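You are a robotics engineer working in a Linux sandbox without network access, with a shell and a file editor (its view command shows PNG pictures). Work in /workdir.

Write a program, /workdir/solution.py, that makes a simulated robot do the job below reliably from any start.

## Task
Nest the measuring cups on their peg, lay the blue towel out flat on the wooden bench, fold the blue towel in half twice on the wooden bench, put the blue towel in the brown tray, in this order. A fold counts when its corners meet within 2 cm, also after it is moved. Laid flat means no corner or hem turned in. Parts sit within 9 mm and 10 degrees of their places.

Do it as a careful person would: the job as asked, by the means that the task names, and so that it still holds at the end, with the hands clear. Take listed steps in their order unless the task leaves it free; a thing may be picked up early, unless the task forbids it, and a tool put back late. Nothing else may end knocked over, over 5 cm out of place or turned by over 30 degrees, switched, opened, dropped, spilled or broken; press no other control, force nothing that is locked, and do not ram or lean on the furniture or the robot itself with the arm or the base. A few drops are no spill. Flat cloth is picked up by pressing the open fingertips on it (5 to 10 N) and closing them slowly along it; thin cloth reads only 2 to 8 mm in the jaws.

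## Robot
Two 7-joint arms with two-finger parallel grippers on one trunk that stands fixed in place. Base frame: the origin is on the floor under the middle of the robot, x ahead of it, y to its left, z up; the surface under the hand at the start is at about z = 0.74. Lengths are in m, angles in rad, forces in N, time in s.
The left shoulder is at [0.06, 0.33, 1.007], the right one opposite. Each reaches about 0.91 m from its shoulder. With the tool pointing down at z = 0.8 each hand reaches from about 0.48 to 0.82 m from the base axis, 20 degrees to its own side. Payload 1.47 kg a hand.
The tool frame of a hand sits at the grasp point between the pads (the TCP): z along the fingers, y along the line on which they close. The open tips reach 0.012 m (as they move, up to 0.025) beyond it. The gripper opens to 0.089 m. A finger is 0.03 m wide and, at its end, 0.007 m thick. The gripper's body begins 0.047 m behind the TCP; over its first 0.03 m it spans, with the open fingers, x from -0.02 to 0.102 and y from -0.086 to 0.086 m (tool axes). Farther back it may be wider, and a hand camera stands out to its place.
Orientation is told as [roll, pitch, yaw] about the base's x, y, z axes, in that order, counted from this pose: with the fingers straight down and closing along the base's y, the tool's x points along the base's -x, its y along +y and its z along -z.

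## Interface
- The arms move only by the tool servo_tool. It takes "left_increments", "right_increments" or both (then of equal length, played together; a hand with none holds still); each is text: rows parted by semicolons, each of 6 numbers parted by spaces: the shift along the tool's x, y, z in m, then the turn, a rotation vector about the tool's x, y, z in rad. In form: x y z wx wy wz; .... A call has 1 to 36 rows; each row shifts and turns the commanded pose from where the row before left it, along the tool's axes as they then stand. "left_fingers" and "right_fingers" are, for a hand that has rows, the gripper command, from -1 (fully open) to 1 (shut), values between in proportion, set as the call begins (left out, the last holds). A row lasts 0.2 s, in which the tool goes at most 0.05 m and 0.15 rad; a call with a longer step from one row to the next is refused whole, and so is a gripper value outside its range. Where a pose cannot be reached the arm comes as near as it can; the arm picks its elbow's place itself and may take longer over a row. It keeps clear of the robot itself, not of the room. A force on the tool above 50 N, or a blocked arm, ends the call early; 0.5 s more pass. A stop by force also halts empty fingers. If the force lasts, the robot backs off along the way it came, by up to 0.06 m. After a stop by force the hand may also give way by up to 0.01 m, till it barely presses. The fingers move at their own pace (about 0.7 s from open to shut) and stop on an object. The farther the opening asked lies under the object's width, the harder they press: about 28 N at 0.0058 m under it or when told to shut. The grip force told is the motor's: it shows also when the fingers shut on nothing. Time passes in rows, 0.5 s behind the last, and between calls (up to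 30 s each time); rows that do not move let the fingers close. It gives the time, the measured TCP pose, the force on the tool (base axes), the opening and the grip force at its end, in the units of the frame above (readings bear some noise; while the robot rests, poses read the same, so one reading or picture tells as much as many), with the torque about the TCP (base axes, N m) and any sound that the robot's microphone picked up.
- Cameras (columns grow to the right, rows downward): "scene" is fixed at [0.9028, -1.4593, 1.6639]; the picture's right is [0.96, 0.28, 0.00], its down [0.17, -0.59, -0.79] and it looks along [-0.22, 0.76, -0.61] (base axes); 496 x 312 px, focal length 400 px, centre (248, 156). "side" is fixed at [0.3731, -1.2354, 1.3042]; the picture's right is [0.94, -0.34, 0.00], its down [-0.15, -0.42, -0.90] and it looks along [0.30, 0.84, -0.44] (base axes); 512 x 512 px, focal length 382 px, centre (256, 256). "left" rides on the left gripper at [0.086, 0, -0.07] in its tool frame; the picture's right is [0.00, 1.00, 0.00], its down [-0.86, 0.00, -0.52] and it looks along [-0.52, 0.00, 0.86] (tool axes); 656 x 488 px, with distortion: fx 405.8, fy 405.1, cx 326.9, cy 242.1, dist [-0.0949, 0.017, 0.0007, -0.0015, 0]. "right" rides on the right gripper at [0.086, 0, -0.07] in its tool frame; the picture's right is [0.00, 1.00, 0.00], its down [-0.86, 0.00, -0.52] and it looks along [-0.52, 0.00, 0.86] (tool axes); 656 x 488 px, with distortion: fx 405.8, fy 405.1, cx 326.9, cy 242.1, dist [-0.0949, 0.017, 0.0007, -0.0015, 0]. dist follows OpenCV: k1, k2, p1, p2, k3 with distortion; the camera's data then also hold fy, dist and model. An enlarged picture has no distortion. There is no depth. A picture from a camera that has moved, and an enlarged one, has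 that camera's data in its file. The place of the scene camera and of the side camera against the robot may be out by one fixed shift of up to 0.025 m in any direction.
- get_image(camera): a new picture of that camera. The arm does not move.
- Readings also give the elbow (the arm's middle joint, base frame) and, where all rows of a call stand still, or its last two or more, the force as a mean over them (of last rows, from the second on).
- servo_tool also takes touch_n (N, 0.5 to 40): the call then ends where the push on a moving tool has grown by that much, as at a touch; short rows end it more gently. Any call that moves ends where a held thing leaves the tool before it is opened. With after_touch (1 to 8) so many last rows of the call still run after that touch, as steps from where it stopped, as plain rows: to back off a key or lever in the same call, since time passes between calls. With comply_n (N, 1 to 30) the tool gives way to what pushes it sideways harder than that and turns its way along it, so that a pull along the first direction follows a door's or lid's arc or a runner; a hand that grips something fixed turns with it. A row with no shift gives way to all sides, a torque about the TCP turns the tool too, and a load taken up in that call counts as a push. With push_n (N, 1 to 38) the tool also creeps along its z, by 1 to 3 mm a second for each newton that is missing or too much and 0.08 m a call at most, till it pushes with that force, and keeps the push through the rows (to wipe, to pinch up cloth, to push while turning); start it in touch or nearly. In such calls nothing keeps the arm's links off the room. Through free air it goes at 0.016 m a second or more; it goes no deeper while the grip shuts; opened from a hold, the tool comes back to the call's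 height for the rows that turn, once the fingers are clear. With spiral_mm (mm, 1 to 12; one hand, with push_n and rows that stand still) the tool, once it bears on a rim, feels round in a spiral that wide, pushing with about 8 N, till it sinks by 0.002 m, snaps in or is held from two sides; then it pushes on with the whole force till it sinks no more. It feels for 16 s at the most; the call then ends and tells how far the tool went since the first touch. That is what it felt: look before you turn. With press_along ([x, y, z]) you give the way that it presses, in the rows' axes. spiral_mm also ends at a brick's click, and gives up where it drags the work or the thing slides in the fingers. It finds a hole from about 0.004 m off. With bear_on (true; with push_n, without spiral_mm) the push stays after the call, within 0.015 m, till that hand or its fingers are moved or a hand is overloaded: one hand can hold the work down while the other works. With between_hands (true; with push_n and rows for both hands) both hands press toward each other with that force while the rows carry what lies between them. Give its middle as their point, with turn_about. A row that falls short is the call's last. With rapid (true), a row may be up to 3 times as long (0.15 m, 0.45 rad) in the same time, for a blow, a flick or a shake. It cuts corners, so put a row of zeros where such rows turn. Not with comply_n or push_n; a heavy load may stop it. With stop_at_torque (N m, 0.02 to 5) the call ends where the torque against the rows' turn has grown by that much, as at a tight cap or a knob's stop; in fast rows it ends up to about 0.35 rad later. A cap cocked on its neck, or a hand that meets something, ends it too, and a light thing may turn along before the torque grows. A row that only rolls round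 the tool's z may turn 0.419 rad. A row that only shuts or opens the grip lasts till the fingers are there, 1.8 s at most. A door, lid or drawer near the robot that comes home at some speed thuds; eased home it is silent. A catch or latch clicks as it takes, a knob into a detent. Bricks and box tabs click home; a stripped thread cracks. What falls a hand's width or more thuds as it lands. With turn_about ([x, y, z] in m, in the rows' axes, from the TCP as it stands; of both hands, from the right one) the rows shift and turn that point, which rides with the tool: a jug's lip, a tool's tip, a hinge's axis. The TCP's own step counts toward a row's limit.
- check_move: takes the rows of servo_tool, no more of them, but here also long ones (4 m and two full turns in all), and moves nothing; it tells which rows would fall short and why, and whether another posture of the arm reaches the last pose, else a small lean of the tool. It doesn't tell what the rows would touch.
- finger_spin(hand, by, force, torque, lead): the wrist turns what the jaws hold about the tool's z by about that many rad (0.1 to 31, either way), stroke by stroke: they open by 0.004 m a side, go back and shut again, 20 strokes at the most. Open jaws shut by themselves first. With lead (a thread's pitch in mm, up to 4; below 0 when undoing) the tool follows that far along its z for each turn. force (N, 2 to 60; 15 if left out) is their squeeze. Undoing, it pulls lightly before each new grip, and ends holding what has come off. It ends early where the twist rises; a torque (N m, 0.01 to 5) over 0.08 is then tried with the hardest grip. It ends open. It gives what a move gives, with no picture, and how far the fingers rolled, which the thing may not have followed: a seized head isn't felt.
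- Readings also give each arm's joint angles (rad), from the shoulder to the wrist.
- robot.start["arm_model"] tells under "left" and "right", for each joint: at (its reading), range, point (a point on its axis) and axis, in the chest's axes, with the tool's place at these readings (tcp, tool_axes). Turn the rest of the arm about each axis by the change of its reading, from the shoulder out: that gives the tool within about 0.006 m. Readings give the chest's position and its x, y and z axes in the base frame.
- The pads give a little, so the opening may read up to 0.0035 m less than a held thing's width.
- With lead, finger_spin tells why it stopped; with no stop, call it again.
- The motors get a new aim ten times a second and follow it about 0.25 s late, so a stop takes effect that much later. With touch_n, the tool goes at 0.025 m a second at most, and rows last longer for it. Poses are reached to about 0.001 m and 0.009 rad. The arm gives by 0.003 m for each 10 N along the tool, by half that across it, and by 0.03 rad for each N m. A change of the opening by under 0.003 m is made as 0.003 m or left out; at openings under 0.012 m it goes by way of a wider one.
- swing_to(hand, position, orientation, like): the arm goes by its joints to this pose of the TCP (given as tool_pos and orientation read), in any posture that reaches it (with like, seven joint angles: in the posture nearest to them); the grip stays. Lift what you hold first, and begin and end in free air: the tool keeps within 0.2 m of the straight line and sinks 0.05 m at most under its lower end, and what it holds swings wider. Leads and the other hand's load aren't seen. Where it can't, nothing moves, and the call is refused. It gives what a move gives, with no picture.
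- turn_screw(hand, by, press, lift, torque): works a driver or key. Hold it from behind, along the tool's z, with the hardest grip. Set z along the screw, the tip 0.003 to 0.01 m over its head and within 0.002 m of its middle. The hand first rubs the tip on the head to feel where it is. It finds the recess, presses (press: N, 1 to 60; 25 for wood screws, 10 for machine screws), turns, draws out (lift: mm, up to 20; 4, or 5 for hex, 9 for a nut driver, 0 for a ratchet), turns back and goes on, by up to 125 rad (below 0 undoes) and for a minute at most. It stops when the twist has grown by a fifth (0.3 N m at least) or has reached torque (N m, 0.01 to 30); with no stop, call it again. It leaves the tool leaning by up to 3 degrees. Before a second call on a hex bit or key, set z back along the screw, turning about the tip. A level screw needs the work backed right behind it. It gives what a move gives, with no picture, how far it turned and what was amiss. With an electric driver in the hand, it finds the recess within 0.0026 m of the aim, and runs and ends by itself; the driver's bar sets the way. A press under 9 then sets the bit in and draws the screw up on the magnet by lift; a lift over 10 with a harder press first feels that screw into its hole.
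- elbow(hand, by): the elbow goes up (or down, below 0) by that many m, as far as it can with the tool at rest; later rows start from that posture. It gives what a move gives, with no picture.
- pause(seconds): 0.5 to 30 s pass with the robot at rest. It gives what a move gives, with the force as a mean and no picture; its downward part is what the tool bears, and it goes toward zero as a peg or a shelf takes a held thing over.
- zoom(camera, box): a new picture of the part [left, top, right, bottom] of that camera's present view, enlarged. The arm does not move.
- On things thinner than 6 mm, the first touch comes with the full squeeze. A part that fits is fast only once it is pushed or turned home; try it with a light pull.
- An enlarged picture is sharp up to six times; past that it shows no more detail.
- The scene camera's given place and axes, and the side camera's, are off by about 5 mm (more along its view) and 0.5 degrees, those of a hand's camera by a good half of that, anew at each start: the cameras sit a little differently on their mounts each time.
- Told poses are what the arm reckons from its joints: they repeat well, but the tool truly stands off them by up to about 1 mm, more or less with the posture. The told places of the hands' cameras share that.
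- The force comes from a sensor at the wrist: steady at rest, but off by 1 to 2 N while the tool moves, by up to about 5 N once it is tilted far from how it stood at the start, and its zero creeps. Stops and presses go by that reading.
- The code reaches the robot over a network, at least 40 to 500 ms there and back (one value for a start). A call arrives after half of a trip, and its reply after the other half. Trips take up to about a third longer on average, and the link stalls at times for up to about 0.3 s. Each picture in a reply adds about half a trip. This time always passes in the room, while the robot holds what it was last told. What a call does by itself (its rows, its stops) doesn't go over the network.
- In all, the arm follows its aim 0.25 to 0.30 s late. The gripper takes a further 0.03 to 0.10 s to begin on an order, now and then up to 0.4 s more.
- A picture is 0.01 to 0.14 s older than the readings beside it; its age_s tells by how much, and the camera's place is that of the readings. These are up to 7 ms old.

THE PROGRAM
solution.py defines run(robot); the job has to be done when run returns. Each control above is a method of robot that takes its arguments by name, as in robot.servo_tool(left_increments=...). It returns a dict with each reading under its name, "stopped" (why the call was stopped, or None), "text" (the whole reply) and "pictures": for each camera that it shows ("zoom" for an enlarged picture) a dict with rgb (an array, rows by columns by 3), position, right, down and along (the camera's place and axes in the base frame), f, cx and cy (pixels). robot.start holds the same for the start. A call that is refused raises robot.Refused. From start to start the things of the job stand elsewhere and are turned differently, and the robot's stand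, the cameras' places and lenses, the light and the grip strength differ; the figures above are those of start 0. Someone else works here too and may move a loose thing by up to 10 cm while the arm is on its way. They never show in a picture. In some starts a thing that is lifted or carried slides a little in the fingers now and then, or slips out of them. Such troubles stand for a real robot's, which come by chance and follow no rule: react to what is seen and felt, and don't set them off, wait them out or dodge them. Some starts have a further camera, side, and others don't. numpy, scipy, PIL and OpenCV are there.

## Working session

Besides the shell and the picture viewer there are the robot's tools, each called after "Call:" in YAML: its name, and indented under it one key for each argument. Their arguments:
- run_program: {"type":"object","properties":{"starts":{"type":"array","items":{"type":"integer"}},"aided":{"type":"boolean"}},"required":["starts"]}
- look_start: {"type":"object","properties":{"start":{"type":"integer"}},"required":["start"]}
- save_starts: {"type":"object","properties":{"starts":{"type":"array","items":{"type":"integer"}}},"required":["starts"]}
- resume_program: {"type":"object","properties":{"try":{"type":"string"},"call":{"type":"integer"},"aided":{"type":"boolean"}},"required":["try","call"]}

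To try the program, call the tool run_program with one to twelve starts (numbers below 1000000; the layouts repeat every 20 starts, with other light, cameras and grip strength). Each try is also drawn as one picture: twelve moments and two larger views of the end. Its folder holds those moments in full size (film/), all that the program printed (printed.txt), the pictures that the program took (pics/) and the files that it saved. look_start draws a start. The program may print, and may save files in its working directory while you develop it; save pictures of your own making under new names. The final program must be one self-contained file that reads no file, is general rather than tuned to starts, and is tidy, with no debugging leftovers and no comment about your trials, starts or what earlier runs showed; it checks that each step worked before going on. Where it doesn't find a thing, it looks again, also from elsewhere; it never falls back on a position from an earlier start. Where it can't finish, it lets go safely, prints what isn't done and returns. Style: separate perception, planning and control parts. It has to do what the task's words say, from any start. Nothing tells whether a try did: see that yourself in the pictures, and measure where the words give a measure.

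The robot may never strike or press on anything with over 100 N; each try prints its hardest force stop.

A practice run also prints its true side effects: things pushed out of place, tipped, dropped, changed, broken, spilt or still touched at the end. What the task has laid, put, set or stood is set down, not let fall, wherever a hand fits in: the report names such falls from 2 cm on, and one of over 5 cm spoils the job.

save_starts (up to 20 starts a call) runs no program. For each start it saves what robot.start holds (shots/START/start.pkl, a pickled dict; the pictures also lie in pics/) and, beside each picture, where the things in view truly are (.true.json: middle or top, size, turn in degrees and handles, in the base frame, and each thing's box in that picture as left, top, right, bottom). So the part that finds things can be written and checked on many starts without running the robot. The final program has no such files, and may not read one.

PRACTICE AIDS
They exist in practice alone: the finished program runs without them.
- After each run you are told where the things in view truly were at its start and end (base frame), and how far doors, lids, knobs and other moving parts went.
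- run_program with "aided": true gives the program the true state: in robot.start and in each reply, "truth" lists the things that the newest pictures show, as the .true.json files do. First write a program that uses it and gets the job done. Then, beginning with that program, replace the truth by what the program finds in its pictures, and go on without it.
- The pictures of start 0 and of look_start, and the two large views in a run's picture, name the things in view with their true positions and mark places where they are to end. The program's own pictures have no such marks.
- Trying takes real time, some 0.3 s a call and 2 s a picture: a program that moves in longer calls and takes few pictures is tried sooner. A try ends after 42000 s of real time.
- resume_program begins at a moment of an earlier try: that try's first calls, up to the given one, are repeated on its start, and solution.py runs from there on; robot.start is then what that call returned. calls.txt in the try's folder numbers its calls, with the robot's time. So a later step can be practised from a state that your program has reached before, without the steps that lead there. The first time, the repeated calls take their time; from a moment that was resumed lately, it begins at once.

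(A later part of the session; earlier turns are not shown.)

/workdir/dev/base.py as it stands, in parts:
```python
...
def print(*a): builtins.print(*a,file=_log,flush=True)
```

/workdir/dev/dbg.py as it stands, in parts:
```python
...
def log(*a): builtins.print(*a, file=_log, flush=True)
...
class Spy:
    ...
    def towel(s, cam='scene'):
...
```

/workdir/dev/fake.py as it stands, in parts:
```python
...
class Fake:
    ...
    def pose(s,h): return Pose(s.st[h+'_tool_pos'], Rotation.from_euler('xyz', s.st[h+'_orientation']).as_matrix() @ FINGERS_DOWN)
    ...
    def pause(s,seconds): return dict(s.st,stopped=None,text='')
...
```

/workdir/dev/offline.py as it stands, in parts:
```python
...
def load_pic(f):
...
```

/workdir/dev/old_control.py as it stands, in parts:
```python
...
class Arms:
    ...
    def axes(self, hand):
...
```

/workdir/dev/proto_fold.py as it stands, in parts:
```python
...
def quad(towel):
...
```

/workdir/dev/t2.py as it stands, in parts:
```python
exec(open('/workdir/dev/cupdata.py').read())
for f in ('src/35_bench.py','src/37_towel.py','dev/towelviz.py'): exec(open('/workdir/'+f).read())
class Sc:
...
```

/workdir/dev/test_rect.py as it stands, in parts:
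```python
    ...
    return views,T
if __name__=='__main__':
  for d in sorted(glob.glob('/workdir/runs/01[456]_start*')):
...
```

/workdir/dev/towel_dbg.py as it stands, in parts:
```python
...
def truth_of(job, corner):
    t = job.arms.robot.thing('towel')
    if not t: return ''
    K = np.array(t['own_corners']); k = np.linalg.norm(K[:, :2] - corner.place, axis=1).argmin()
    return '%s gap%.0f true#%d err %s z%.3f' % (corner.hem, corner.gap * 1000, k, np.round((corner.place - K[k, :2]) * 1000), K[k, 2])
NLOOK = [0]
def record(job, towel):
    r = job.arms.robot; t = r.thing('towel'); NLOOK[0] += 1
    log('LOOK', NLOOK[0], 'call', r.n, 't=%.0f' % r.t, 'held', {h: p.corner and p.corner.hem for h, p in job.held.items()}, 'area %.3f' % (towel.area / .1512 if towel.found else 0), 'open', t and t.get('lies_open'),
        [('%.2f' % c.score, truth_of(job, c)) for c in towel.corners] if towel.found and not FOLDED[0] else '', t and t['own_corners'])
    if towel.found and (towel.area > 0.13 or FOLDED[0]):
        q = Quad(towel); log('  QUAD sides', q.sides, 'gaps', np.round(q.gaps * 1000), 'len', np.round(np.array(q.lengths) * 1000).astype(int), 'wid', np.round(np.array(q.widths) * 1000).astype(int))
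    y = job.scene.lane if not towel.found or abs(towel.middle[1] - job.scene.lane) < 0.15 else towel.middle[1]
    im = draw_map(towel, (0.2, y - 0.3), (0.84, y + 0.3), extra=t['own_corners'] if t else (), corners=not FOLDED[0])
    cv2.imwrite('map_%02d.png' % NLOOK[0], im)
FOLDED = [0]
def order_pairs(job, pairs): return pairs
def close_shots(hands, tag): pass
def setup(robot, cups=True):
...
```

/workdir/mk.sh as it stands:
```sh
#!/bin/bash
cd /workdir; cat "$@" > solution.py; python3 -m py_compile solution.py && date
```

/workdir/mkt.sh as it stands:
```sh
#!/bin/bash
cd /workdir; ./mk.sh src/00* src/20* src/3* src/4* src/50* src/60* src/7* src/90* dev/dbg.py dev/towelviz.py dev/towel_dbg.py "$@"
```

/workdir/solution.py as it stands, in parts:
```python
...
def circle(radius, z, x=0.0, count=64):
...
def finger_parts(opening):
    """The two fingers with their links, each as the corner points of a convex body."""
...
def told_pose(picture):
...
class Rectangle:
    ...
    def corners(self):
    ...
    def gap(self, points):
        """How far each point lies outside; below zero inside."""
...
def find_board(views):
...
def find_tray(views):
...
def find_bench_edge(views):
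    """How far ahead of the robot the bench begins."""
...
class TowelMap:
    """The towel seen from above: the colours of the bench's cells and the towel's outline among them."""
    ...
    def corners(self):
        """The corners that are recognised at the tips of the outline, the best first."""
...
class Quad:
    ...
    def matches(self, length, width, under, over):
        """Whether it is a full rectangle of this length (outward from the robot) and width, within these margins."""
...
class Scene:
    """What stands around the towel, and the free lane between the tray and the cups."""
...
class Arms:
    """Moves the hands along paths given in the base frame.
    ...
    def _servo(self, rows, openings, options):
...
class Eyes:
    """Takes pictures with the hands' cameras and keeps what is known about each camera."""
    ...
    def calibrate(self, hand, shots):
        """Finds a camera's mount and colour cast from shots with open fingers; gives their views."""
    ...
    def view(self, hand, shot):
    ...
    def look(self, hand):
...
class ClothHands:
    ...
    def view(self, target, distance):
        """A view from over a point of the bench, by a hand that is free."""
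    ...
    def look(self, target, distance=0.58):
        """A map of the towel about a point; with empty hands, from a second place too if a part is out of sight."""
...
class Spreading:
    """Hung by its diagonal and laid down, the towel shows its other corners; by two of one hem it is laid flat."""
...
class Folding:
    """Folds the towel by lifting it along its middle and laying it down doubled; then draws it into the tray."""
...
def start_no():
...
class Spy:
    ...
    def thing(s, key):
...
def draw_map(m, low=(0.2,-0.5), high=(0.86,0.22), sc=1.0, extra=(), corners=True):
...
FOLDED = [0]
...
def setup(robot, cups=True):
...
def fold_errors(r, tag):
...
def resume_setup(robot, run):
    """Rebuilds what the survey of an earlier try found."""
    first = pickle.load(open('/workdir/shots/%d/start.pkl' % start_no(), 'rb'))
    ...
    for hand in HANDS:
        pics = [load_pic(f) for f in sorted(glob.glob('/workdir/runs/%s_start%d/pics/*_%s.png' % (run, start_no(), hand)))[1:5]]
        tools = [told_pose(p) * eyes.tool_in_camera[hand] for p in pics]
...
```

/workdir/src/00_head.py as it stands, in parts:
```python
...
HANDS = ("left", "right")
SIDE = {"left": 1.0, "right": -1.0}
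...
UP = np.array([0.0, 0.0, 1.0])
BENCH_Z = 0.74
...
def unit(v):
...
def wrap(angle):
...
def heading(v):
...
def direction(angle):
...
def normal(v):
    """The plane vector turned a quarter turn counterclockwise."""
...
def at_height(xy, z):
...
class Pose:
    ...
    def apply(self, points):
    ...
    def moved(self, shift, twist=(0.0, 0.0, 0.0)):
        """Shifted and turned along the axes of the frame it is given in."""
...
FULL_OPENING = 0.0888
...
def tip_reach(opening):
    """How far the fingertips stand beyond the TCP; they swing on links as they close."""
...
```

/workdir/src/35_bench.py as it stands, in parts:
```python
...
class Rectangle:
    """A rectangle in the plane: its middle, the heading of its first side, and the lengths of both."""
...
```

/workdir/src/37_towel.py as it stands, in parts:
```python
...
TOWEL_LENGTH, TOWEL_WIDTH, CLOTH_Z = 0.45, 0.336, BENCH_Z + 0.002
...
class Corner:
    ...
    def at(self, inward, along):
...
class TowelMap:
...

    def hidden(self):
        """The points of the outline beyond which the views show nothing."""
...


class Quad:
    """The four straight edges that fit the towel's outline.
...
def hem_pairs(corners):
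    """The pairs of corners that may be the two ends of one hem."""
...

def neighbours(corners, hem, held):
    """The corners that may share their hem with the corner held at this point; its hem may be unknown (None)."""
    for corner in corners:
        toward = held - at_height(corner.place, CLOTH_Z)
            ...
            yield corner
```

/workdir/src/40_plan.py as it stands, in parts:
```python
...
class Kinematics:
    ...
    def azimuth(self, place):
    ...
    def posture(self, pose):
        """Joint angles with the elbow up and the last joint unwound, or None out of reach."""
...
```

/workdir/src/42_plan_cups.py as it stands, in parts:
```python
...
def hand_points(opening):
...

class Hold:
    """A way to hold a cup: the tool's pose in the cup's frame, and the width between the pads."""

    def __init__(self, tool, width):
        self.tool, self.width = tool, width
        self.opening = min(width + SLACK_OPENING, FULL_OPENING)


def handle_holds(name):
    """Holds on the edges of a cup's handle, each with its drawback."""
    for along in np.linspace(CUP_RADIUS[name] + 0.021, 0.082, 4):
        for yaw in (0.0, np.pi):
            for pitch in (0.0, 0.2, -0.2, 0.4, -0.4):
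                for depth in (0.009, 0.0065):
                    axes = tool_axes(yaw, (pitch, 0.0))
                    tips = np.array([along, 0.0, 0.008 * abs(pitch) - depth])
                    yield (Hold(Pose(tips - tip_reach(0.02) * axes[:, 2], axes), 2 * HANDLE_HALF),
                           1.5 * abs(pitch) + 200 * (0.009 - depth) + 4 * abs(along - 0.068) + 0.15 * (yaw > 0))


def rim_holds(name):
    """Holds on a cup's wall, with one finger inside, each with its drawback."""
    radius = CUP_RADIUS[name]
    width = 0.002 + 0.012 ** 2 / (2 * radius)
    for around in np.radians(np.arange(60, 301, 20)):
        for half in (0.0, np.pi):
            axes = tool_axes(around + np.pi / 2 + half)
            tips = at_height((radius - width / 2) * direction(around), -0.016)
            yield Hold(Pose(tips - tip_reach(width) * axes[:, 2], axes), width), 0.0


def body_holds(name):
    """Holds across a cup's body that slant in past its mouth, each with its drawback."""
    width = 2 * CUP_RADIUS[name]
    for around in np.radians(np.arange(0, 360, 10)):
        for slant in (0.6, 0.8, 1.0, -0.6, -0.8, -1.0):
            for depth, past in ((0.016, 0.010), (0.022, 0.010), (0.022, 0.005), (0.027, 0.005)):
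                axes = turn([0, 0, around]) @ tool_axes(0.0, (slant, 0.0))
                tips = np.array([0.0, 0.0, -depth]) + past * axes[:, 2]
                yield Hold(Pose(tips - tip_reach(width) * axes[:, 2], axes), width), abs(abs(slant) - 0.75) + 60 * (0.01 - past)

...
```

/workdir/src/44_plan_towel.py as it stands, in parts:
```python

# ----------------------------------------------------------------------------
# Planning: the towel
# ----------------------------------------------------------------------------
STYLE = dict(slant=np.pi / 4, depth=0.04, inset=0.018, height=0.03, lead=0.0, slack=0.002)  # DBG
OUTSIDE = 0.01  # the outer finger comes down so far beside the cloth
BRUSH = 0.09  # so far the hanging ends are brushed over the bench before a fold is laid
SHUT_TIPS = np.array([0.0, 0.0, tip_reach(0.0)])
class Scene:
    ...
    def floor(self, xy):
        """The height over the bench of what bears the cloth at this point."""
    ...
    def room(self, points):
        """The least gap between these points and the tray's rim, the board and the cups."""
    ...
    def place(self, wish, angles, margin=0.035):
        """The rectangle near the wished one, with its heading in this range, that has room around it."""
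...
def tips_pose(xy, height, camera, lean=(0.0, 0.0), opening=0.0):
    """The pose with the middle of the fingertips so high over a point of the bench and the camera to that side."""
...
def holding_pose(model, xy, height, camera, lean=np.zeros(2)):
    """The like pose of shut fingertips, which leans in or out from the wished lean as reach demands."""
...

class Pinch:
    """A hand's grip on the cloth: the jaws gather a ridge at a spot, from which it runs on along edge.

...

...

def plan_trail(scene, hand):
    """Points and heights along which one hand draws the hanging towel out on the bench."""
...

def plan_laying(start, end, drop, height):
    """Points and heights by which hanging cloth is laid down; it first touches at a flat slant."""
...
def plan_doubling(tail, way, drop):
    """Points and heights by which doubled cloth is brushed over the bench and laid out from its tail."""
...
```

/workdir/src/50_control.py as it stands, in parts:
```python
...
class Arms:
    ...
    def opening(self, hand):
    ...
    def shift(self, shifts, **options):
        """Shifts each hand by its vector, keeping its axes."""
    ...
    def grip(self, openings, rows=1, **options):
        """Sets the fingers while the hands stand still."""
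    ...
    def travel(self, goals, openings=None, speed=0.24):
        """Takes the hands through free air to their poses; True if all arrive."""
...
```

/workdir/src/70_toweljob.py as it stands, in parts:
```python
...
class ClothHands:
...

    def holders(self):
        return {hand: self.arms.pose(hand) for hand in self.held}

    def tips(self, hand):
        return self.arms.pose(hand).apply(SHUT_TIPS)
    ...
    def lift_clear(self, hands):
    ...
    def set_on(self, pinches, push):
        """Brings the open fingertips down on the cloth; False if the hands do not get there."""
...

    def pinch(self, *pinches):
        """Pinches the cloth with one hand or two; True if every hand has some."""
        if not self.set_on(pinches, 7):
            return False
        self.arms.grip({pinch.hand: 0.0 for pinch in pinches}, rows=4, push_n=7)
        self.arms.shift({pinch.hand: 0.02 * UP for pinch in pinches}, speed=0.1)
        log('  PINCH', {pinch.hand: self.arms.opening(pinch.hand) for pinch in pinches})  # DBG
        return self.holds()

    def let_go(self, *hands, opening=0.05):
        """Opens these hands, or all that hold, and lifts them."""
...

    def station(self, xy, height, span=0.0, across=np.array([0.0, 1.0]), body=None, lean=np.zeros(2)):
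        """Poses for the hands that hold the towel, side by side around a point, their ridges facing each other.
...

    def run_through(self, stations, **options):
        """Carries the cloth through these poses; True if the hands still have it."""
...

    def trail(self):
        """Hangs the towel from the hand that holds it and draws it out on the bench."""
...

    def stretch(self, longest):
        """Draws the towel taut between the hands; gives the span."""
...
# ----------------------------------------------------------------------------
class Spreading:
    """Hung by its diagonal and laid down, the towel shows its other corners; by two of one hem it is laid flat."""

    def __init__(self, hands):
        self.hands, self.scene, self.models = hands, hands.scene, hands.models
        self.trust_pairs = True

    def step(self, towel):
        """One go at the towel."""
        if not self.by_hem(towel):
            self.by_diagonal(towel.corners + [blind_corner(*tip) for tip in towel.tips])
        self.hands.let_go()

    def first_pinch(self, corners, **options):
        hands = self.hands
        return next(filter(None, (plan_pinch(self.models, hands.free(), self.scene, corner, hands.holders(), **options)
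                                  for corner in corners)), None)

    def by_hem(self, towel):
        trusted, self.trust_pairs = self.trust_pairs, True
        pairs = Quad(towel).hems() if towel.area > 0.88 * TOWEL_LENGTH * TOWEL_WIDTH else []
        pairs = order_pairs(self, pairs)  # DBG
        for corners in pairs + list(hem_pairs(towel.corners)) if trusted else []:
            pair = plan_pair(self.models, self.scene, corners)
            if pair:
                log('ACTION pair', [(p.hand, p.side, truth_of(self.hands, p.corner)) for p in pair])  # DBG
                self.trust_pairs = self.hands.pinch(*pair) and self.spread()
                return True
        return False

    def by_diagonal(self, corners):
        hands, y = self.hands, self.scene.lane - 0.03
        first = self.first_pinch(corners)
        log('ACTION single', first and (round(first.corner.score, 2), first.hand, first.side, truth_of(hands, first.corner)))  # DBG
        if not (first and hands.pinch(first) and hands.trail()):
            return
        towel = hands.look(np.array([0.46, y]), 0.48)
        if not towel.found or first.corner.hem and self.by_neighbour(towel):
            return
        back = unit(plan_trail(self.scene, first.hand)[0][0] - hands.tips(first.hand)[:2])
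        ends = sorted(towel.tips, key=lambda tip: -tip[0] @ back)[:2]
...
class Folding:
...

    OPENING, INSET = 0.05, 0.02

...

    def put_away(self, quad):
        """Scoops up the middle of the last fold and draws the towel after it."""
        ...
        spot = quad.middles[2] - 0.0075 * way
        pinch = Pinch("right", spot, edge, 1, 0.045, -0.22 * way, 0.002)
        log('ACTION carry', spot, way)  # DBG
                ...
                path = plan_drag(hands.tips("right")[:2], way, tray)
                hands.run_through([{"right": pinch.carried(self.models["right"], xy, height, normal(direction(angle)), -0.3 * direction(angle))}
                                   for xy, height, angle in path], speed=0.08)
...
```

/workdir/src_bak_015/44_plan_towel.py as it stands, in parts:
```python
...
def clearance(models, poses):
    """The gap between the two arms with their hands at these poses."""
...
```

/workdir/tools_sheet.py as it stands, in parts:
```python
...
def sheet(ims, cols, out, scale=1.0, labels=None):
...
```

```bash
cd /workdir; cp -r src src_bak_030; python3 - <<'E'
import re
p='src/37_towel.py'; s=open(p).read()
s=s.replace('''    def hidden(self):''','''    def traces(self, point):
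        """The outline from near a point on, in both senses, each with 1 if the cloth lies to its left, else -1."""
        run = np.roll(self.outline, -np.linalg.norm(self.outline - point, axis=1).argmin(), 0)
        sense = np.sign(cv2.contourArea(run.astype(np.float32), oriented=True))
        return (run, sense), (run[::-1], -sense)

    def hidden(self):''')
s=s[:s.index('\n\ndef neighbours')]
open(p,'w').write(s)

p='src/44_plan_towel.py'; s=open(p).read()
s=s.replace("STYLE = dict(slant=np.pi / 4, depth=0.04, inset=0.018, height=0.03, lead=0.0, slack=0.002)  # DBG\nOUTSIDE = 0.01  # the outer finger comes down so far beside the cloth\n",
"STYLE = dict(slant=1, flap=0.025, side_flap=0.025, iron=True, shake=False)  # DBG\nPINCH = 0.046  # the jaws gather so much cloth\nHANG = 0.52  # the height from which the towel hangs clear of the bench\n")
a=s.index('class Pinch:'); b=s.index('def plan_trail')
s=s[:a]+'''class Hold:
    """A spot at which the jaws close along way, on an edge that runs on along; the cloth lies inward of that edge.

    Flap is the length of cloth that is left beyond the outer finger, where that is known.
    """

    def __init__(self, spot, way, along, inward, flap=None):
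        self.spot, self.way, self.along, self.inward, self.flap = spot, way, along, inward, flap


class Pinch:
    """A hand's grip on a hold, with its camera to one side."""

    def __init__(self, hand, hold, camera, opening=PINCH, lean=np.zeros(2), height=0.0):
        self.hand, self.hold, self.opening = hand, hold, opening
        self.pose = tips_pose(hold.spot, height + 0.015 * np.linalg.norm(lean), camera, lean, opening)
        self.turn = heading(camera) - heading(hold.along)

    def carried(self, model, xy, height, along, lean=np.zeros(2)):
        """The hand's pose when it holds the cloth there, with the held edge at this heading."""
        return holding_pose(model, np.asarray(xy), height, direction(along + self.turn), lean)

    def face(self):
        """1 if the cloth must trail away from the robot to lie with the same face up as it was pinched, else -1."""
        return SIDE[self.hand] * np.sign(self.hold.inward @ normal(self.hold.along))


def corner_hold(place, along, inward):
    """A hold across a corner, clear of its tip, which a pinch would dent."""
    way = unit(along + inward)
    return Hold(place + (STYLE['side_flap'] + PINCH / 2) * way, way, along, inward, STYLE['side_flap'])


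def hem_hold(corner):
    if STYLE['slant']:
        return corner_hold(corner.place, corner.along, corner.inward)
    return Hold(corner.at(STYLE['flap'] + PINCH / 2, 0.02), corner.inward, corner.along, corner.inward, STYLE['flap'])


def edge_holds(run, sense, farthest):
    """Holds on a traced outline, each with its drawback: the longer and straighter the way to it, the better."""
    for distance in np.arange(farthest, 0.17, -0.03):
        end = np.argmax(np.linalg.norm(run[:-8] - run[0], axis=1) > distance)
        if end:
            bend = np.abs((run[:end + 8] - run[0]) @ normal(unit(run[end] - run[0]))).max()
            along = unit(run[end - 12] - run[end + 7])
            inward = -sense * normal(along)
            yield 12 * max(bend - 0.008, 0.0) - distance, Hold(run[end] + 0.02 * inward, along, along, inward)


def hold_pairs(towel):
    """The pairs of holds by which the towel may be spread, the most promising first.

    Two corners of a hem lay it flat. A corner and a spot on one of its edges bring the other edge to light.
    """
    hems = Quad(towel).hems() if towel.area > 0.88 * TOWEL_LENGTH * TOWEL_WIDTH else []
    hems = order_pairs(hems)  # DBG
    pairs = [(-1.0, [hem_hold(corner) for corner in pair]) for pair in hems + list(hem_pairs(towel.corners))]
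    for corner in towel.corners:
        for run, sense in towel.traces(corner.place):
            on_hem = (run[20] - run[0]) @ (corner.along - corner.inward) > 0
            first = corner_hold(corner.place, *(corner.along, corner.inward)[::1 if on_hem else -1])
            pairs += [(drawback + 0.35 * on_hem + 8 * corner.gap, [first, second])
                      for drawback, second in edge_holds(run, sense, 0.3 if on_hem else 0.27)]
    for rank, (point, way) in enumerate(towel.tips[:5]):
        for run, sense in towel.traces(point):
            along = unit(run[25] - run[0])
            first = Hold(point + (0.02 + PINCH / 2) * way, way, along, sense * normal(along))
            pairs += [(drawback + 0.8 + 0.05 * rank, [first, second]) for drawback, second in edge_holds(run, sense, 0.3)]
    for drawback, pair in pairs: pair[0].drawback = drawback  # DBG
    return [pair for _, pair in sorted(pairs, key=lambda pair: pair[0])]


def pinches(model, hand, scene, hold):
    """The ways in which a hand can take a hold, the easiest first."""
    ridge, options = normal(hold.way), []
    outward = ridge * np.sign(ridge @ direction(model.azimuth(hold.spot)))
    for camera in (ridge, -ridge):
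        for lean in (0.0, 0.15, -0.15, 0.3, -0.3, 0.45):
            pinch = Pinch(hand, hold, camera, PINCH, lean * outward, scene.floor(hold.spot))
            strain = model.strain(pinch.pose)
            if strain < 0.97:
                tips = pinch.pose.apply([[0, 0.03, 0], [0, -0.03, 0]])
                points = pinch.pose.moved(0.004 * UP).apply(hand_points(PINCH))
                if scene.room(points) > 0.002 and tips[:, 0].min() > scene.edge - 0.005:
                    options.append((max(strain, 0.6) + 2 * abs(lean), pinch))
                break
    return [pinch for _, pinch in sorted(options, key=lambda option: option[0])]


def station(models, pair, xy, height, span, across, lean=np.zeros(2)):
    """Poses for two hands that hold an edge straight across a point, the left hand at that heading from it."""
    return {pinch.hand: pinch.carried(models[pinch.hand], xy + SIDE[pinch.hand] * span / 2 * direction(across), height,
                                      heading(-SIDE[pinch.hand] * direction(across)), lean) for pinch in pair}


def body_way(scene, pair):
    """The way in which the cloth is to trail from the hands."""
    return scene.bed.axes[0] * (1 if sum(pinch.face() for pinch in pair) > 0 else -1)


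def plan_lift(models, scene, pair):
    """Poses by which two pinches are lifted and brought across the lane with no twist in the edge; None if too tight."""
    left, right = (pinch.hold.spot for pinch in pair)
    middle, span, across = (left + right) / 2, np.linalg.norm(left - right), heading(left - right)
    goal = np.array([0.55 if body_way(scene, pair)[0] > 0 else 0.38, scene.bed.middle[1]])
    swing = wrap(heading(scene.bed.axes[1]) - across)
    stations, wrists = [{pinch.hand: pinch.pose for pinch in pair}], []
    for share, rise in ((0.0, 0.22), (0.3, 0.45), (0.65, 0.75), (1.0, 1.0)):
        line = direction(across + share * swing) * (span - share * max(span - 0.26, 0.0))
        stations.append({})
        for pinch in pair:
            side, along = SIDE[pinch.hand], heading(pinch.hold.along)
            along += share * (swing + wrap(heading(side * (right - left)) - along))
            stations[-1][pinch.hand] = pinch.carried(models[pinch.hand], middle + share * (goal - middle) + side * line / 2,
                                                     rise * HANG, along)
    for poses in stations:
        if clearance(models, poses) < 0.012 or max(models[hand].strain(poses[hand]) for hand in HANDS) > 1.05:
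            return None
        wrists.append([models[hand].posture(poses[hand])[6] for hand in HANDS])
    return stations[1:] if np.abs(np.diff(wrists, axis=0)).max() < np.pi else None


def plan_spread(models, scene, holds):
    """Pinches for the left and the right hand on two holds and the poses by which they lift them; or None."""
    for left, right in sorted((holds, holds[::-1]), key=lambda pair: pair[1].spot[1] - pair[0].spot[1]):
        if left.spot[1] > right.spot[1] - 0.08:
            for pair in product(pinches(models["left"], "left", scene, left), pinches(models["right"], "right", scene, right)):
                lift = plan_lift(models, scene, pair)
                if lift:
                    return pair, lift
    return None


'''+s[b:]
open(p,'w').write(s)

p='src/70_toweljob.py'; s=open(p).read()
a=s.index('    def station(self'); b=s.index('    def run_through')
s=s[:a]+s[b:]
a=s.index('    def trail(self'); b=s.index('    def stretch')
s=s[:a]+s[b:]
s=s.replace('''    def holders(self):
        return {hand: self.arms.pose(hand) for hand in self.held}

''','')
s=s.replace('''    def pinch(self, *pinches):
        """Pinches the cloth with one hand or two; True if every hand has some."""
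        if not self.set_on(pinches, 7):
            return False
        self.arms.grip({pinch.hand: 0.0 for pinch in pinches}, rows=4, push_n=7)
        self.arms.shift({pinch.hand: 0.02 * UP for pinch in pinches}, speed=0.1)
        log('  PINCH', {pinch.hand: self.arms.opening(pinch.hand) for pinch in pinches})  # DBG
        return self.holds()
''','''    def pinch(self, pinches, push=7):
        """Pinches the cloth with one hand or two; True if every hand has some."""
        if not self.set_on(pinches, push):
            return False
        self.arms.grip({pinch.hand: 0.0 for pinch in pinches}, rows=4, push_n=push)
        self.arms.shift({pinch.hand: 0.012 * UP for pinch in pinches}, speed=0.1)
        log('  PINCH', {pinch.hand: self.arms.opening(pinch.hand) for pinch in pinches})  # DBG
        return self.holds()

    def unpinch(self, shifts):
        """Presses the hands on the bench and opens them as they shift, which draws the pinched ridges flat."""
        arms = self.arms
        arms.shift({hand: (BENCH_Z + 0.004 - self.tips(hand)[2]) * UP for hand in shifts}, speed=0.08)
        arms.grip({hand: 0.0 for hand in shifts}, rows=2, push_n=6)
        if any(np.any(shift) for shift in shifts.values()):
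            arms.shift({hand: at_height(shift, 0.0) for hand, shift in shifts.items()}, speed=0.06, push_n=6)
        for share in (0.45, 0.8, 1.1):
            openings = {hand: min(share * self.held[hand].opening, FULL_OPENING) for hand in shifts}
            follow = {hand: at_height(unit(shifts[hand]) * (openings[hand] - arms.opening(hand)) / 2,
                                      tip_reach(openings[hand]) - tip_reach(arms.opening(hand))) for hand in shifts}
            arms.shift(follow, speed=0.04, openings=openings, push_n=6)
        self.lift_clear(shifts)
        self.held = {hand: pinch for hand, pinch in self.held.items() if hand not in shifts}
''')
a=s.index('class Spreading:'); b=s.index('# ----------------------------------------------------------------------------\n# Control: folding')
s=s[:a]+'''class Spreading:
    """Lifts the towel by two spots of an edge and lays it down the lane; each go shows more, the last a whole hem."""

    def __init__(self, hands):
        self.hands, self.scene, self.models = hands, hands.scene, hands.models

    def step(self, towel):
        """One go at the towel."""
        t = time.time()  # DBG
        plan = next(filter(None, (plan_spread(self.models, self.scene, holds) for holds in hold_pairs(towel)[:30])), None)
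        tell_plan(self, towel, plan, time.time() - t)  # DBG
        if plan:
            self.spread(*plan)
        else:
            self.trail(towel)
        self.hands.let_go()

    def trail(self, towel):
        """Hangs the towel from one hand and draws it out in the lane."""
        hands = self.hands
        holds = [Hold(point + (0.02 + PINCH / 2) * way, way, way, way) for point, way in towel.tips]
        holds += [Hold(towel.middle, way, way, way) for way in np.eye(2)]
        pinch = next((pinch for hold in holds for hand in (HANDS if hold.spot[1] > -0.05 else HANDS[::-1])
                      for pinch in pinches(self.models[hand], hand, self.scene, hold)), None)
        log('ACTION trail', pinch and truth_of(hands, pinch.hold.spot))  # DBG
        if pinch and hands.pinch([pinch]):
            way = [{pinch.hand: holding_pose(self.models[pinch.hand], *point, (0.0, -SIDE[pinch.hand]))}
                   for point in plan_trail(self.scene)]
            hands.arms.shift({pinch.hand: 0.2 * UP})
            hands.arms.travel(way[0])
            hands.arms.pause(1.0)
            hands.run_through(way[1:], speed=0.2)

    def spread(self, pair, lift):
        hands, bed, body = self.hands, self.scene.bed, body_way(self.scene, pair)
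        if not (hands.pinch(pair) and hands.run_through(lift)):
            return
        span = hands.stretch(TOWEL_WIDTH - 0.005) - 0.002
        shake(self)  # DBG
        inset = (STYLE['flap'] + PINCH / 2) if not STYLE['slant'] and all(p.hold.flap for p in pair) else 0.035
        flap = max(pinch.hold.flap or 0.0 for pinch in pair)
        way = plan_laying(bed.middle + (TOWEL_LENGTH / 2 + 0.03) * body, bed.middle - (TOWEL_LENGTH / 2 - inset) * body,
                          TOWEL_LENGTH - inset, max(flap + 0.008, 0.03))
        if hands.holds() and hands.run_through([station(self.models, pair, *point, span, heading(bed.axes[1])) for point in way],
                                               speed=0.2):
            close_shots(hands, 'laid')  # DBG
            self.land([pinch for pinch in pair if STYLE['iron'] and (pinch.hold.flap or 0) > 0 and pinch.face() * body[0] > 0], body)
        self.last = body  # DBG

    def land(self, neat, body):
        """Sweeps the flaps of these pinches out on the bench, so that none is turned in, and undoes the pinches."""
        hands, sweeps = self.hands, {}
        for pinch in neat:
            hold, inward = pinch.hold, -SIDE[pinch.hand] * self.scene.bed.axes[1]
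            sweeps[pinch.hand] = (hold.flap + 0.006) * ((hold.way @ hold.along) * inward + (hold.way @ hold.inward) * body)
        others = [hand for hand in hands.held if hand not in sweeps]
        if others:
            hands.let_go(*others)
        if sweeps:
            hands.arms.shift({hand: at_height(sweep, BENCH_Z + 0.005 - hands.tips(hand)[2]) for hand, sweep in sweeps.items()}, speed=0.06)
            hands.unpinch({hand: -sweep - 0.006 * unit(sweep) for hand, sweep in sweeps.items()})


'''+s[b:]
a=s.index('    OPENING, INSET'); b=s.index('    def put_away')
s=s[:a]+'''    INSET = 0.02

    def __init__(self, hands):
        self.hands, self.scene, self.models = hands, hands.scene, hands.models

    def first(self, quad):
        zone = self.scene.place(Rectangle((0.52, self.scene.lane), 0.3, (TOWEL_LENGTH / 2 + BRUSH, TOWEL_WIDTH)), (0.0, 0.4))
        if not self.lift(quad.middles[[0, 2]], (1, 1), (0.0015, 0.0015), *STYLE['fold1']):
            return quad.middle
        return self.lay(zone.at([-BRUSH / 2, 0.0]), -zone.axes[0], TOWEL_LENGTH / 2)

    def second(self, quad):
        zone = self.scene.place(Rectangle((0.43, 0.0), 0.45, (TOWEL_LENGTH / 2, TOWEL_WIDTH / 2 + BRUSH)), (0.2, 0.6), 0.02)
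        if not self.lift(quad.middles[[3, 1]], (-1, 1), (0.0034, 0.0015), *STYLE['fold2']):
            return quad.middle
        return self.lay(zone.at([0.0, -BRUSH / 2]), -zone.axes[1], TOWEL_WIDTH / 2)

    def lift(self, ends, sides, least, opening, push):
        """Pinches the line between two ends, the left hand's first; undoes that unless each hand has all layers."""
        hands, line, pair = self.hands, unit(ends[0] - ends[1]), []
        for hand, end, side in zip(HANDS, ends, sides):
            along = -SIDE[hand] * line
            pair.append(Pinch(hand, Hold(end + self.INSET * along, normal(along), along, normal(along)), side * along, opening))
        log('ACTION fold', opening, push)  # DBG
        if hands.pinch(pair, push) and all(thick < hands.arms.opening(hand) < 0.009 for hand, thick in zip(HANDS, least)):
            return True
        if hands.held:
            hands.unpinch({hand: np.zeros(2) for hand in HANDS})
        return False

    def lay(self, middle, way, length):
        """Lifts the pinched towel and lays it down doubled this way, so long about this middle."""
        hands, pair = self.hands, list(self.hands.held.values())
        drop, span = length - pair[0].opening / 2, hands.span() - 0.002
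        across = heading(normal(way) * np.sign(normal(way) @ pair[1].hold.along))
        stations = [station(self.models, pair, *point, span, across, -0.35 * way)
                    for point in plan_doubling(middle - length / 2 * way, way, drop)]
        hands.arms.shift({hand: (drop - 0.03) * UP for hand in HANDS}, speed=0.12)
        if hands.run_through(stations[:1], speed=0.12):
            hands.arms.pause(1.0)
            hands.arms.robot.towel()  # DBG
            hands.run_through(stations[1:], speed=0.1)
            hands.arms.robot.towel()  # DBG
            hands.arms.grip({hand: 0.04 for hand in HANDS})
            hands.arms.shift({hand: at_height(0.035 * way, 0.01) for hand in HANDS}, speed=0.08)
        hands.let_go(opening=0.04)
        return middle

'''+s[b:]
s=s.replace('''pinch = Pinch("right", spot, edge, 1, 0.045, -0.22 * way, 0.002)''','''pinch = Pinch("right", Hold(spot, -way, way, -way), edge, 0.045, -0.22 * way, 0.002)''')
s=s.replace("xy, height, normal(direction(angle)), -0.3 * direction(angle))","xy, height, angle, -0.3 * direction(angle))")
open(p,'w').write(s)

p='src/44_plan_towel.py'; s=open(p).read()
a=s.index('def plan_trail'); b=s.index('def plan_laying')
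s=s[:a]+'''def plan_trail(scene):
    """Points and heights along which one hand draws the hanging towel out in the lane."""
    return [(np.array([x, scene.lane]), height) for x, height in ((0.3, 0.56), (0.33, 0.5), (0.48, 0.36), (0.72, 0.05))]


'''+s[b:]
open(p,'w').write(s)

p='dev/towel_dbg.py'; s=open(p).read()
s=s.replace('''    K = np.array(t['own_corners']); k = np.linalg.norm(K[:, :2] - corner.place, axis=1).argmin()
''','''    K = np.array(t['own_corners'])
    if isinstance(corner, np.ndarray):
        d = np.linalg.norm(K[:, :2] - corner, axis=1); return '(%.2f %.2f) #%d@%.0f' % (*corner, d.argmin(), d.min() * 1000)
    k = np.linalg.norm(K[:, :2] - corner.place, axis=1).argmin()
''')
s=s.replace("{h: p.corner and p.corner.hem for h, p in job.held.items()}","list(job.held)")
s=s.replace("def order_pairs(job, pairs): return pairs\n","""def order_pairs(pairs): return pairs
def shake(job): pass
def tell_plan(job, towel, plan, took):
    if not plan: return log('ACTION none took %.1f' % took)
    pair = plan[0]; d = [p.hold.drawback for p in pair if hasattr(p.hold, 'drawback')]
    kind = 'hem' if all(p.hold.flap for p in pair) else 'edge' if any(p.hold.flap for p in pair) else 'blind'
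    log('ACTION', kind, np.round(d, 2), 'best %.2f' % hold_pairs(towel)[0][0].drawback, [truth_of(job.hands, p.hold.spot) for p in pair], 'faces', [int(p.face()) for p in pair], 'took %.1f' % took)
    f = 'map_%02d.png' % NLOOK[0]; im = cv2.imread(f)
    if im is not None:
        for p in pair:
            a, b = ((np.array([p.hold.spot + k * PINCH / 2 * p.hold.way for k in (1, -1)]) - MAP0[0]) / 0.002)[:, ::-1].round().astype(int)
            cv2.line(im, tuple(a), tuple(b), (0, 0, 255) if p.hand == 'left' else (0, 140, 255), 3)
        cv2.imwrite(f, im)
MAP0 = [0]
""")
s=s.replace("    cv2.imwrite('map_%02d.png' % NLOOK[0], im)\nFOLDED","    cv2.imwrite('map_%02d.png' % NLOOK[0], im); MAP0[0] = np.array([0.2, y - 0.3])\nFOLDED")
s=s.replace("y = job.scene.lane if not towel.found or","y = job.scene.lane if not towel.found or")
open(p,'w').write(s)
E
cat dev/towelviz.py dev/fake.py tmp/t.py dev/offline.py
```

```text
def draw_map(m, low=(0.2,-0.5), high=(0.86,0.22), sc=1.0, extra=(), corners=True):
    g=Grid(0.002/sc,low,high)
    v=m.views[0]; px=v.project(np.dstack([g.xy,np.full(g.xy.shape[:2],CLOTH_Z)])); im=sample(v.rgb,px)[...,::-1].astype(np.uint8).copy(); im[~v.shows(px)]//=3
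    P=lambda p:tuple(np.round(g.cells(p)).astype(int))
    if m.found:
        for p in m.outline[::3]: cv2.circle(im,P(p),0,(0,200,0))
        for c in m.corners if corners else []:
            cv2.line(im,P(c.place),P(c.at(0.05,0)),(0,255,0)); cv2.line(im,P(c.place),P(c.at(0,0.025)),(0,255,0))
            cv2.putText(im,'%s%.0f/%.0f'%(c.hem[0],c.score*100,c.gap*1000),P(c.at(-0.015,-0.02)),0,0.4,(0,0,0),1,cv2.LINE_AA)
    for p in extra: cv2.circle(im,P(p),3,(255,0,255),1)
    return im
"""A kinematic stand-in for the robot, to catch plain coding errors before a try."""
import pickle, sys, os
os.makedirs('/workdir/tmp/fake_start1', exist_ok=True); os.chdir('/workdir/tmp/fake_start1'); open('log.txt','w').close()
exec(open('/workdir/solution.py').read()); exec(open('/workdir/dev/offline.py').read())
class Fake:
    class Refused(Exception): pass
    def __init__(s, run):
        s.start = pickle.load(open('/workdir/shots/1/start.pkl','rb')); s.st = dict(s.start); s.st.pop('pictures')
        s.M = {h: Kinematics(s.start, h) for h in HANDS}
        s.pics = {h: [load_pic(f) for f in sorted(glob.glob(f'/workdir/runs/{run}/pics/*_{h}.png'))][1:5] for h in HANDS}
        s.top = {h: [load_pic('/workdir/runs/'+f) for f in sys.argv[2:]] for h in HANDS}; s.n = 0
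    def pose(s,h): return Pose(s.st[h+'_tool_pos'], Rotation.from_euler('xyz', s.st[h+'_orientation']).as_matrix() @ FINGERS_DOWN)
    def put(s,h,p):
        s.st[h+'_tool_pos']=list(p.place); s.st[h+'_orientation']=list(Rotation.from_matrix(p.axes@FINGERS_DOWN).as_euler('xyz'))
        j=s.M[h].posture(p)
        if j is None: print('OUT OF REACH',h,p.place,p.axes[:,2])
        else: s.st[h+'_joint angles']=list(j)
    def servo_tool(s, **kw):
        for h in HANDS:
            if h+'_increments' in kw:
                p=s.pose(h); rows=[np.array(r.split(),float) for r in kw[h+'_increments'].split(';')]
                for r in rows:
                    assert np.linalg.norm(r[:3])<=0.05*(3 if kw.get('rapid') else 1) and np.linalg.norm(r[3:])<=0.15*(3 if kw.get('rapid') else 1); p=p*Pose(r[:3],turn(r[3:]))
                s.put(h,p)
                if h+'_fingers' in kw: s.st[h+'_opening']=max(0.0035,(1-kw[h+'_fingers'])/2*FULL_OPENING)
        s.st['time']+=0.5+0.2*len(rows); return dict(s.st,stopped=None,text='')
    def pause(s,seconds): return dict(s.st,stopped=None,text='')
    def swing_to(s,hand,position,orientation,like): s.put(hand,Pose(position,Rotation.from_euler('xyz',orientation).as_matrix()@FINGERS_DOWN)); return s.pause(0)
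    def get_image(s,camera):
        if camera not in HANDS: return {'pictures':{}}
        if s.pics[camera]: return {'pictures':{camera:s.pics[camera].pop(0)}}
        if s.st[camera+'_tool_pos'][2]>1.05: s.n+=1
        return {'pictures':{camera:s.top[camera][(s.n-1)//1%len(s.top[camera])]}}
if sys.argv[1]!="x": run(Fake(sys.argv[1]))
__name__='x'
exec(open('/workdir/dev/test_rect.py').read()); exec(open('/workdir/dev/towelviz.py').read())
ims=[];lab=[]
def looks(d, s):
    first=pickle.load(open('/workdir/shots/%d/start.pkl'%(s%20),'rb'))
    class R: start=first
    arms=Arms(R); eyes=Eyes(arms); views={}
    for hand in HANDS:
        pics=[load_pic(f) for f in sorted(glob.glob(d+'/pics/*_%s.png'%hand))[1:5]]
        tools=[told_pose(p)*eyes.tool_in_camera[hand] for p in pics]
        views[hand]=eyes.calibrate(hand,[(p,t,[t.apply(part) for part in finger_parts(FULL_OPENING)]) for p,t in zip(pics,tools)])[1:]
    scene=Scene(find_bench_edge(views['left']+views['right']),find_tray(views['right']),find_board(views['left']),[])
    L=open(d+'/log.txt').read().split('\n'); files=sorted(glob.glob(d+'/pics/*.png')); files=[f for f in files if not os.path.basename(f).startswith('000')]; k=0
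    for l in L:
        if 'get_image' in l: k+=1
        if l.startswith('LOOK'):
            f=files[k-1]; hand=f.split('_')[-1][:-4]; p=load_pic(f); t=told_pose(p)*eyes.tool_in_camera[hand]
            m=TowelMap([eyes.view(hand,(p,t,[t.apply(part) for part in finger_parts(FULL_OPENING)]))],scene); K=np.array(eval(l[l.rindex('[['):]))
            if m.found: yield m,K,l.split()[1],scene
for s in (1,2,6,7,5,0,11):
    for m,K,n,scene in looks('/workdir/runs/016_start%d'%s,s):
        if m.area>0.135:
            q=Quad(m); print(s,n,q.sides,q.gaps*1000,round(m.area/.1512,3),K.tolist())
            lo,hi=q.middle-[.26,.2],q.middle+[.26,.2]
            im=draw_map(m,lo,hi,2.0,extra=K,corners=False); g=Grid(0.001,lo,hi)
            cv2.polylines(im,[np.round(g.cells(q.corners)).astype(np.int32)],True,(0,0,255))
            ims.append(im); lab.append('%d/%s'%(s,n))
sheet(ims[:12],4,'/workdir/tmp/a.png',1,lab)
import sys; sys.path.insert(0,"/workdir")
from tools_sheet import sheet
import json, glob, pickle
np.set_printoptions(precision=3, suppress=True, linewidth=200)
def load_pic(f):
    d=json.load(open(f[:-4]+'.json')); d['rgb']=cv2.imread(f)[:,:,::-1].copy(); return d
def ortho(v,x0=0.2,x1=0.9,y0=-0.5,y1=0.25,res=0.001,z=0.741):
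    X,Y=np.meshgrid(np.arange(x0,x1,res),np.arange(y0,y1,res),indexing='ij')
    uv=v.project(np.stack([X,Y,np.full_like(X,z)],-1)).astype(np.float32)
    return cv2.remap(v.rgb,uv[...,0],uv[...,1],cv2.INTER_CUBIC)
```

```bash
cd /workdir; cat > dev/run_t4.py <<'E'
STYLES = [dict(slant=1, flap=0.025, side_flap=0.025, iron=True), dict(slant=0, flap=0.022, side_flap=0.02, iron=True),
          dict(slant=0, flap=0.045, side_flap=0.02, iron=True), dict(slant=1, flap=0.012, side_flap=0.012, iron=True)]
FOLD2 = [(0.044, 10), (0.084, 10), (0.064, 10)]
LAST = [None]
def order_pairs(pairs):
    return sorted(pairs, key=lambda p: -p[0].place[0] * LAST[0][0]) if LAST[0] is not None and all(c.gap < 0.018 for p in pairs for c in p) else pairs
def close_shots(hands, tag): pass
def shake(job):
    arms = job.hands.arms
    if STYLE['shake']:
        rows = {h: [np.r_[arms.aim[h].axes.T @ (z * UP), 0, 0, 0] for z in (-0.1, 0.1, -0.1, 0.1, -0.1, 0.1, 0, 0, 0)] for h in HANDS}
        arms._servo(rows, {}, dict(rapid=True)); log('  SHAKEN'); arms.robot.towel()
def is_flat(q): return q.matches(TOWEL_LENGTH, TOWEL_WIDTH, 0.011, 0.02) and q.gaps.max() < 0.012
def corner_errors(r, q):
    t = r.thing('towel')
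    if t:
        K = np.array(t['own_corners']); k = np.linalg.norm(K[:, None, :2] - q.corners, axis=2).argmin(1); inward = np.sign(q.middle - q.corners[k])
        log('  CORNERS', np.round(np.c_[(K[:, :2] - q.corners[k]) * inward, K[:, 2] - 0.741] * 1000).astype(int).tolist(), 'near', [int(x) for x in np.flatnonzero(K[:, 0] < q.middle[0])])
def run(robot):
    r, arms, eyes, hands = setup(robot, type(robot).__name__ != 'Fake')
    spreading, folding, t0, n, bed = Spreading(hands), Folding(hands), r.t, start_no(), hands.scene.bed
    STYLE.update(STYLES[n % 4], shake=n % 3 != 0, fold1=(0.046, 8)); log('STYLE', STYLE)
    opened = 0
    for k in range(99):
        towel = hands.look(bed.middle)
        if not towel.found: return log('LOST')
        q = Quad(towel); big = towel.area > 0.9 * 0.1512; opened += big
        if big: corner_errors(r, q); log('RESULT flat', is_flat(q), 'look', NLOOK[0], 't', r.t - t0)
        if r.t > t0 + 420 or is_flat(q) and opened > 1: break
        if k == 0 and n % 8 >= 4: spreading.trail(towel); hands.let_go()
        else: spreading.step(towel); LAST[0] = getattr(spreading, 'last', None)
    FOLDED[0] = 1; tries = 0
    while r.t < t0 + 600 and towel.found and tries < 8:
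        q = Quad(towel); STYLE['fold2'] = FOLD2[(n // 4 + tries) % 3]
        tag, step = (('fold1', folding.first) if towel.area > 0.135 else ('fold2', folding.second) if 0.065 < towel.area < 0.09 else
                     ('tray', folding.put_away) if 0.034 < towel.area < 0.048 and hands.scene.tray.gap(towel.middle) > 0 else (None, None))
        if not tag: break
        tries += tag != 'fold1'
        towel = hands.look(step(q), 0.58 if tag == 'fold1' else 0.45); fold_errors(r, tag)
E
./mkt.sh dev/run_t4.py; cat > tmp/t3.py <<'E'
import sys,os
os.makedirs('/workdir/tmp/fake_start1', exist_ok=True); os.chdir('/workdir/tmp/fake_start1')
exec(open('/workdir/solution.py').read()); exec(open('/workdir/dev/offline.py').read())
def looks(d, s, want=lambda l: 'held {}' in l or 'held []' in l):
    first=pickle.load(open('/workdir/shots/%d/start.pkl'%(s%20),'rb'))
    class R: start=first
    arms=Arms(R); eyes=Eyes(arms); views={}
    for hand in HANDS:
        pics=[load_pic(f) for f in sorted(glob.glob(d+'/pics/*_%s.png'%hand))[1:5]]
        tools=[told_pose(p)*eyes.tool_in_camera[hand] for p in pics]
        views[hand]=eyes.calibrate(hand,[(p,t,[t.apply(part) for part in finger_parts(FULL_OPENING)]) for p,t in zip(pics,tools)])[1:]
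    scene=Scene(find_bench_edge(views['left']+views['right']),find_tray(views['right']),find_board(views['left']),[])
    L=open(d+'/log.txt').read().split('\n'); files=sorted(glob.glob(d+'/pics/*.png')); files=[f for f in files if not os.path.basename(f).startswith('000')]; k=0
    for l in L:
        if 'get_image' in l: k+=1
        if l.startswith('LOOK') and want(l):
            f=files[k-1]; hand=f.split('_')[-1][:-4]; p=load_pic(f); t=told_pose(p)*eyes.tool_in_camera[hand]
            m=TowelMap([eyes.view(hand,(p,t,[t.apply(part) for part in finger_parts(FULL_OPENING)]))],scene); K=np.array(eval(l[l.rindex('[['):])) if '[[' in l else np.zeros((0,3))
            if m.found: yield m,K,l.split()[1],scene,arms.model
if __name__=='__main__':
  ims=[];lab=[]
  for a in sys.argv[1:]:
    run_,s=a.split('s'); s=int(s)
    for m,K,n,scene,models in looks('/workdir/runs/%s_start%d'%(run_,s),s):
        if m.area>0.135 or m.area<0.02: continue
        t=time.time(); H=hold_pairs(m); plan=None
        for k,h in enumerate(H[:30]):
            plan=plan_spread(models,scene,h)
            if plan: break
        lo=np.array([0.2,scene.lane-0.3]); im=draw_map(m,lo,lo+[0.64,0.6],extra=K)
        print(a,n,'rank',k,'%.2f %.2f'%(H[0][0].drawback,h[0].drawback),bool(plan),'%.1f'%(time.time()-t))
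        for x in H[0]: cv2.circle(im,tuple(((x.spot-lo)/0.002)[::-1].round().astype(int)),8,(0,255,255),2)
        for p in plan[0] if plan else ():
            u,v=((np.array([p.hold.spot+k*PINCH/2*p.hold.way for k in (1,-1)])-lo)/0.002)[:,::-1].round().astype(int)
            cv2.line(im,tuple(u),tuple(v),(0,0,255) if p.hand=='left' else (0,140,255),3)
        ims.append(im); lab.append('%s/%s'%(a,n))
  sheet(ims[:35],7,'/workdir/tmp/a.png',0.6,lab)
E
python3 tmp/t3.py 030s6 030s12 030s1 030s5
```

```text
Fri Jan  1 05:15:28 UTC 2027
030s6 1 rank 4 0.96 1.03 True 2.8
030s6 4 rank 0 0.20 0.20 True 0.6
030s6 7 rank 0 0.02 0.02 True 0.8
030s6 10 rank 0 -0.14 -0.14 True 0.5
030s6 11 rank 0 -0.16 -0.16 True 0.6
030s6 14 rank 0 -0.16 -0.16 True 0.5
030s6 17 rank 0 0.20 0.20 True 0.7
030s6 20 rank 0 0.62 0.62 True 0.8
030s6 23 rank 0 0.72 0.72 True 0.7
030s6 26 rank 0 -0.13 -0.13 True 0.6
030s12 1 rank 1 1.06 1.00 True 0.9
030s12 4 rank 0 -1.00 -1.00 True 0.5
030s12 16 rank 0 0.68 0.68 True 0.4
030s12 19 rank 0 0.28 0.28 True 0.5
030s12 22 rank 0 0.13 0.13 True 0.9
030s12 25 rank 0 -0.16 -0.16 True 0.5
030s1 1 rank 7 0.85 1.17 True 3.4
030s1 4 rank 0 -1.00 -1.00 True 0.6
030s1 5 rank 0 -1.00 -1.00 True 0.6
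030s1 8 rank 4 -0.15 0.37 True 2.5
030s1 11 rank 0 -1.00 -1.00 True 0.6
030s1 19 rank 0 -1.00 -1.00 True 0.3
030s1 20 rank 0 -0.17 -0.17 True 0.3
030s5 1 rank 0 1.06 1.06 True 0.6
030s5 3 rank 3 0.96 1.45 False 1.0
030s5 6 rank 0 -0.11 -0.11 True 0.7
030s5 9 rank 0 -0.06 -0.06 True 0.6
030s5 12 rank 0 -0.10 -0.10 True 0.4
030s5 19 rank 0 -1.00 -1.00 True 0.6
030s5 20 rank 4 -0.04 0.35 True 2.4
030s5 23 rank 0 0.78 0.78 True 0.9
030s5 25 rank 1 0.77 0.75 True 0.8
030s5 29 rank 0 -1.00 -1.00 True 0.3
030s5 30 rank 0 -0.16 -0.16 True 0.3
030s5 31 rank 4 -0.16 -0.16 True 1.6
```

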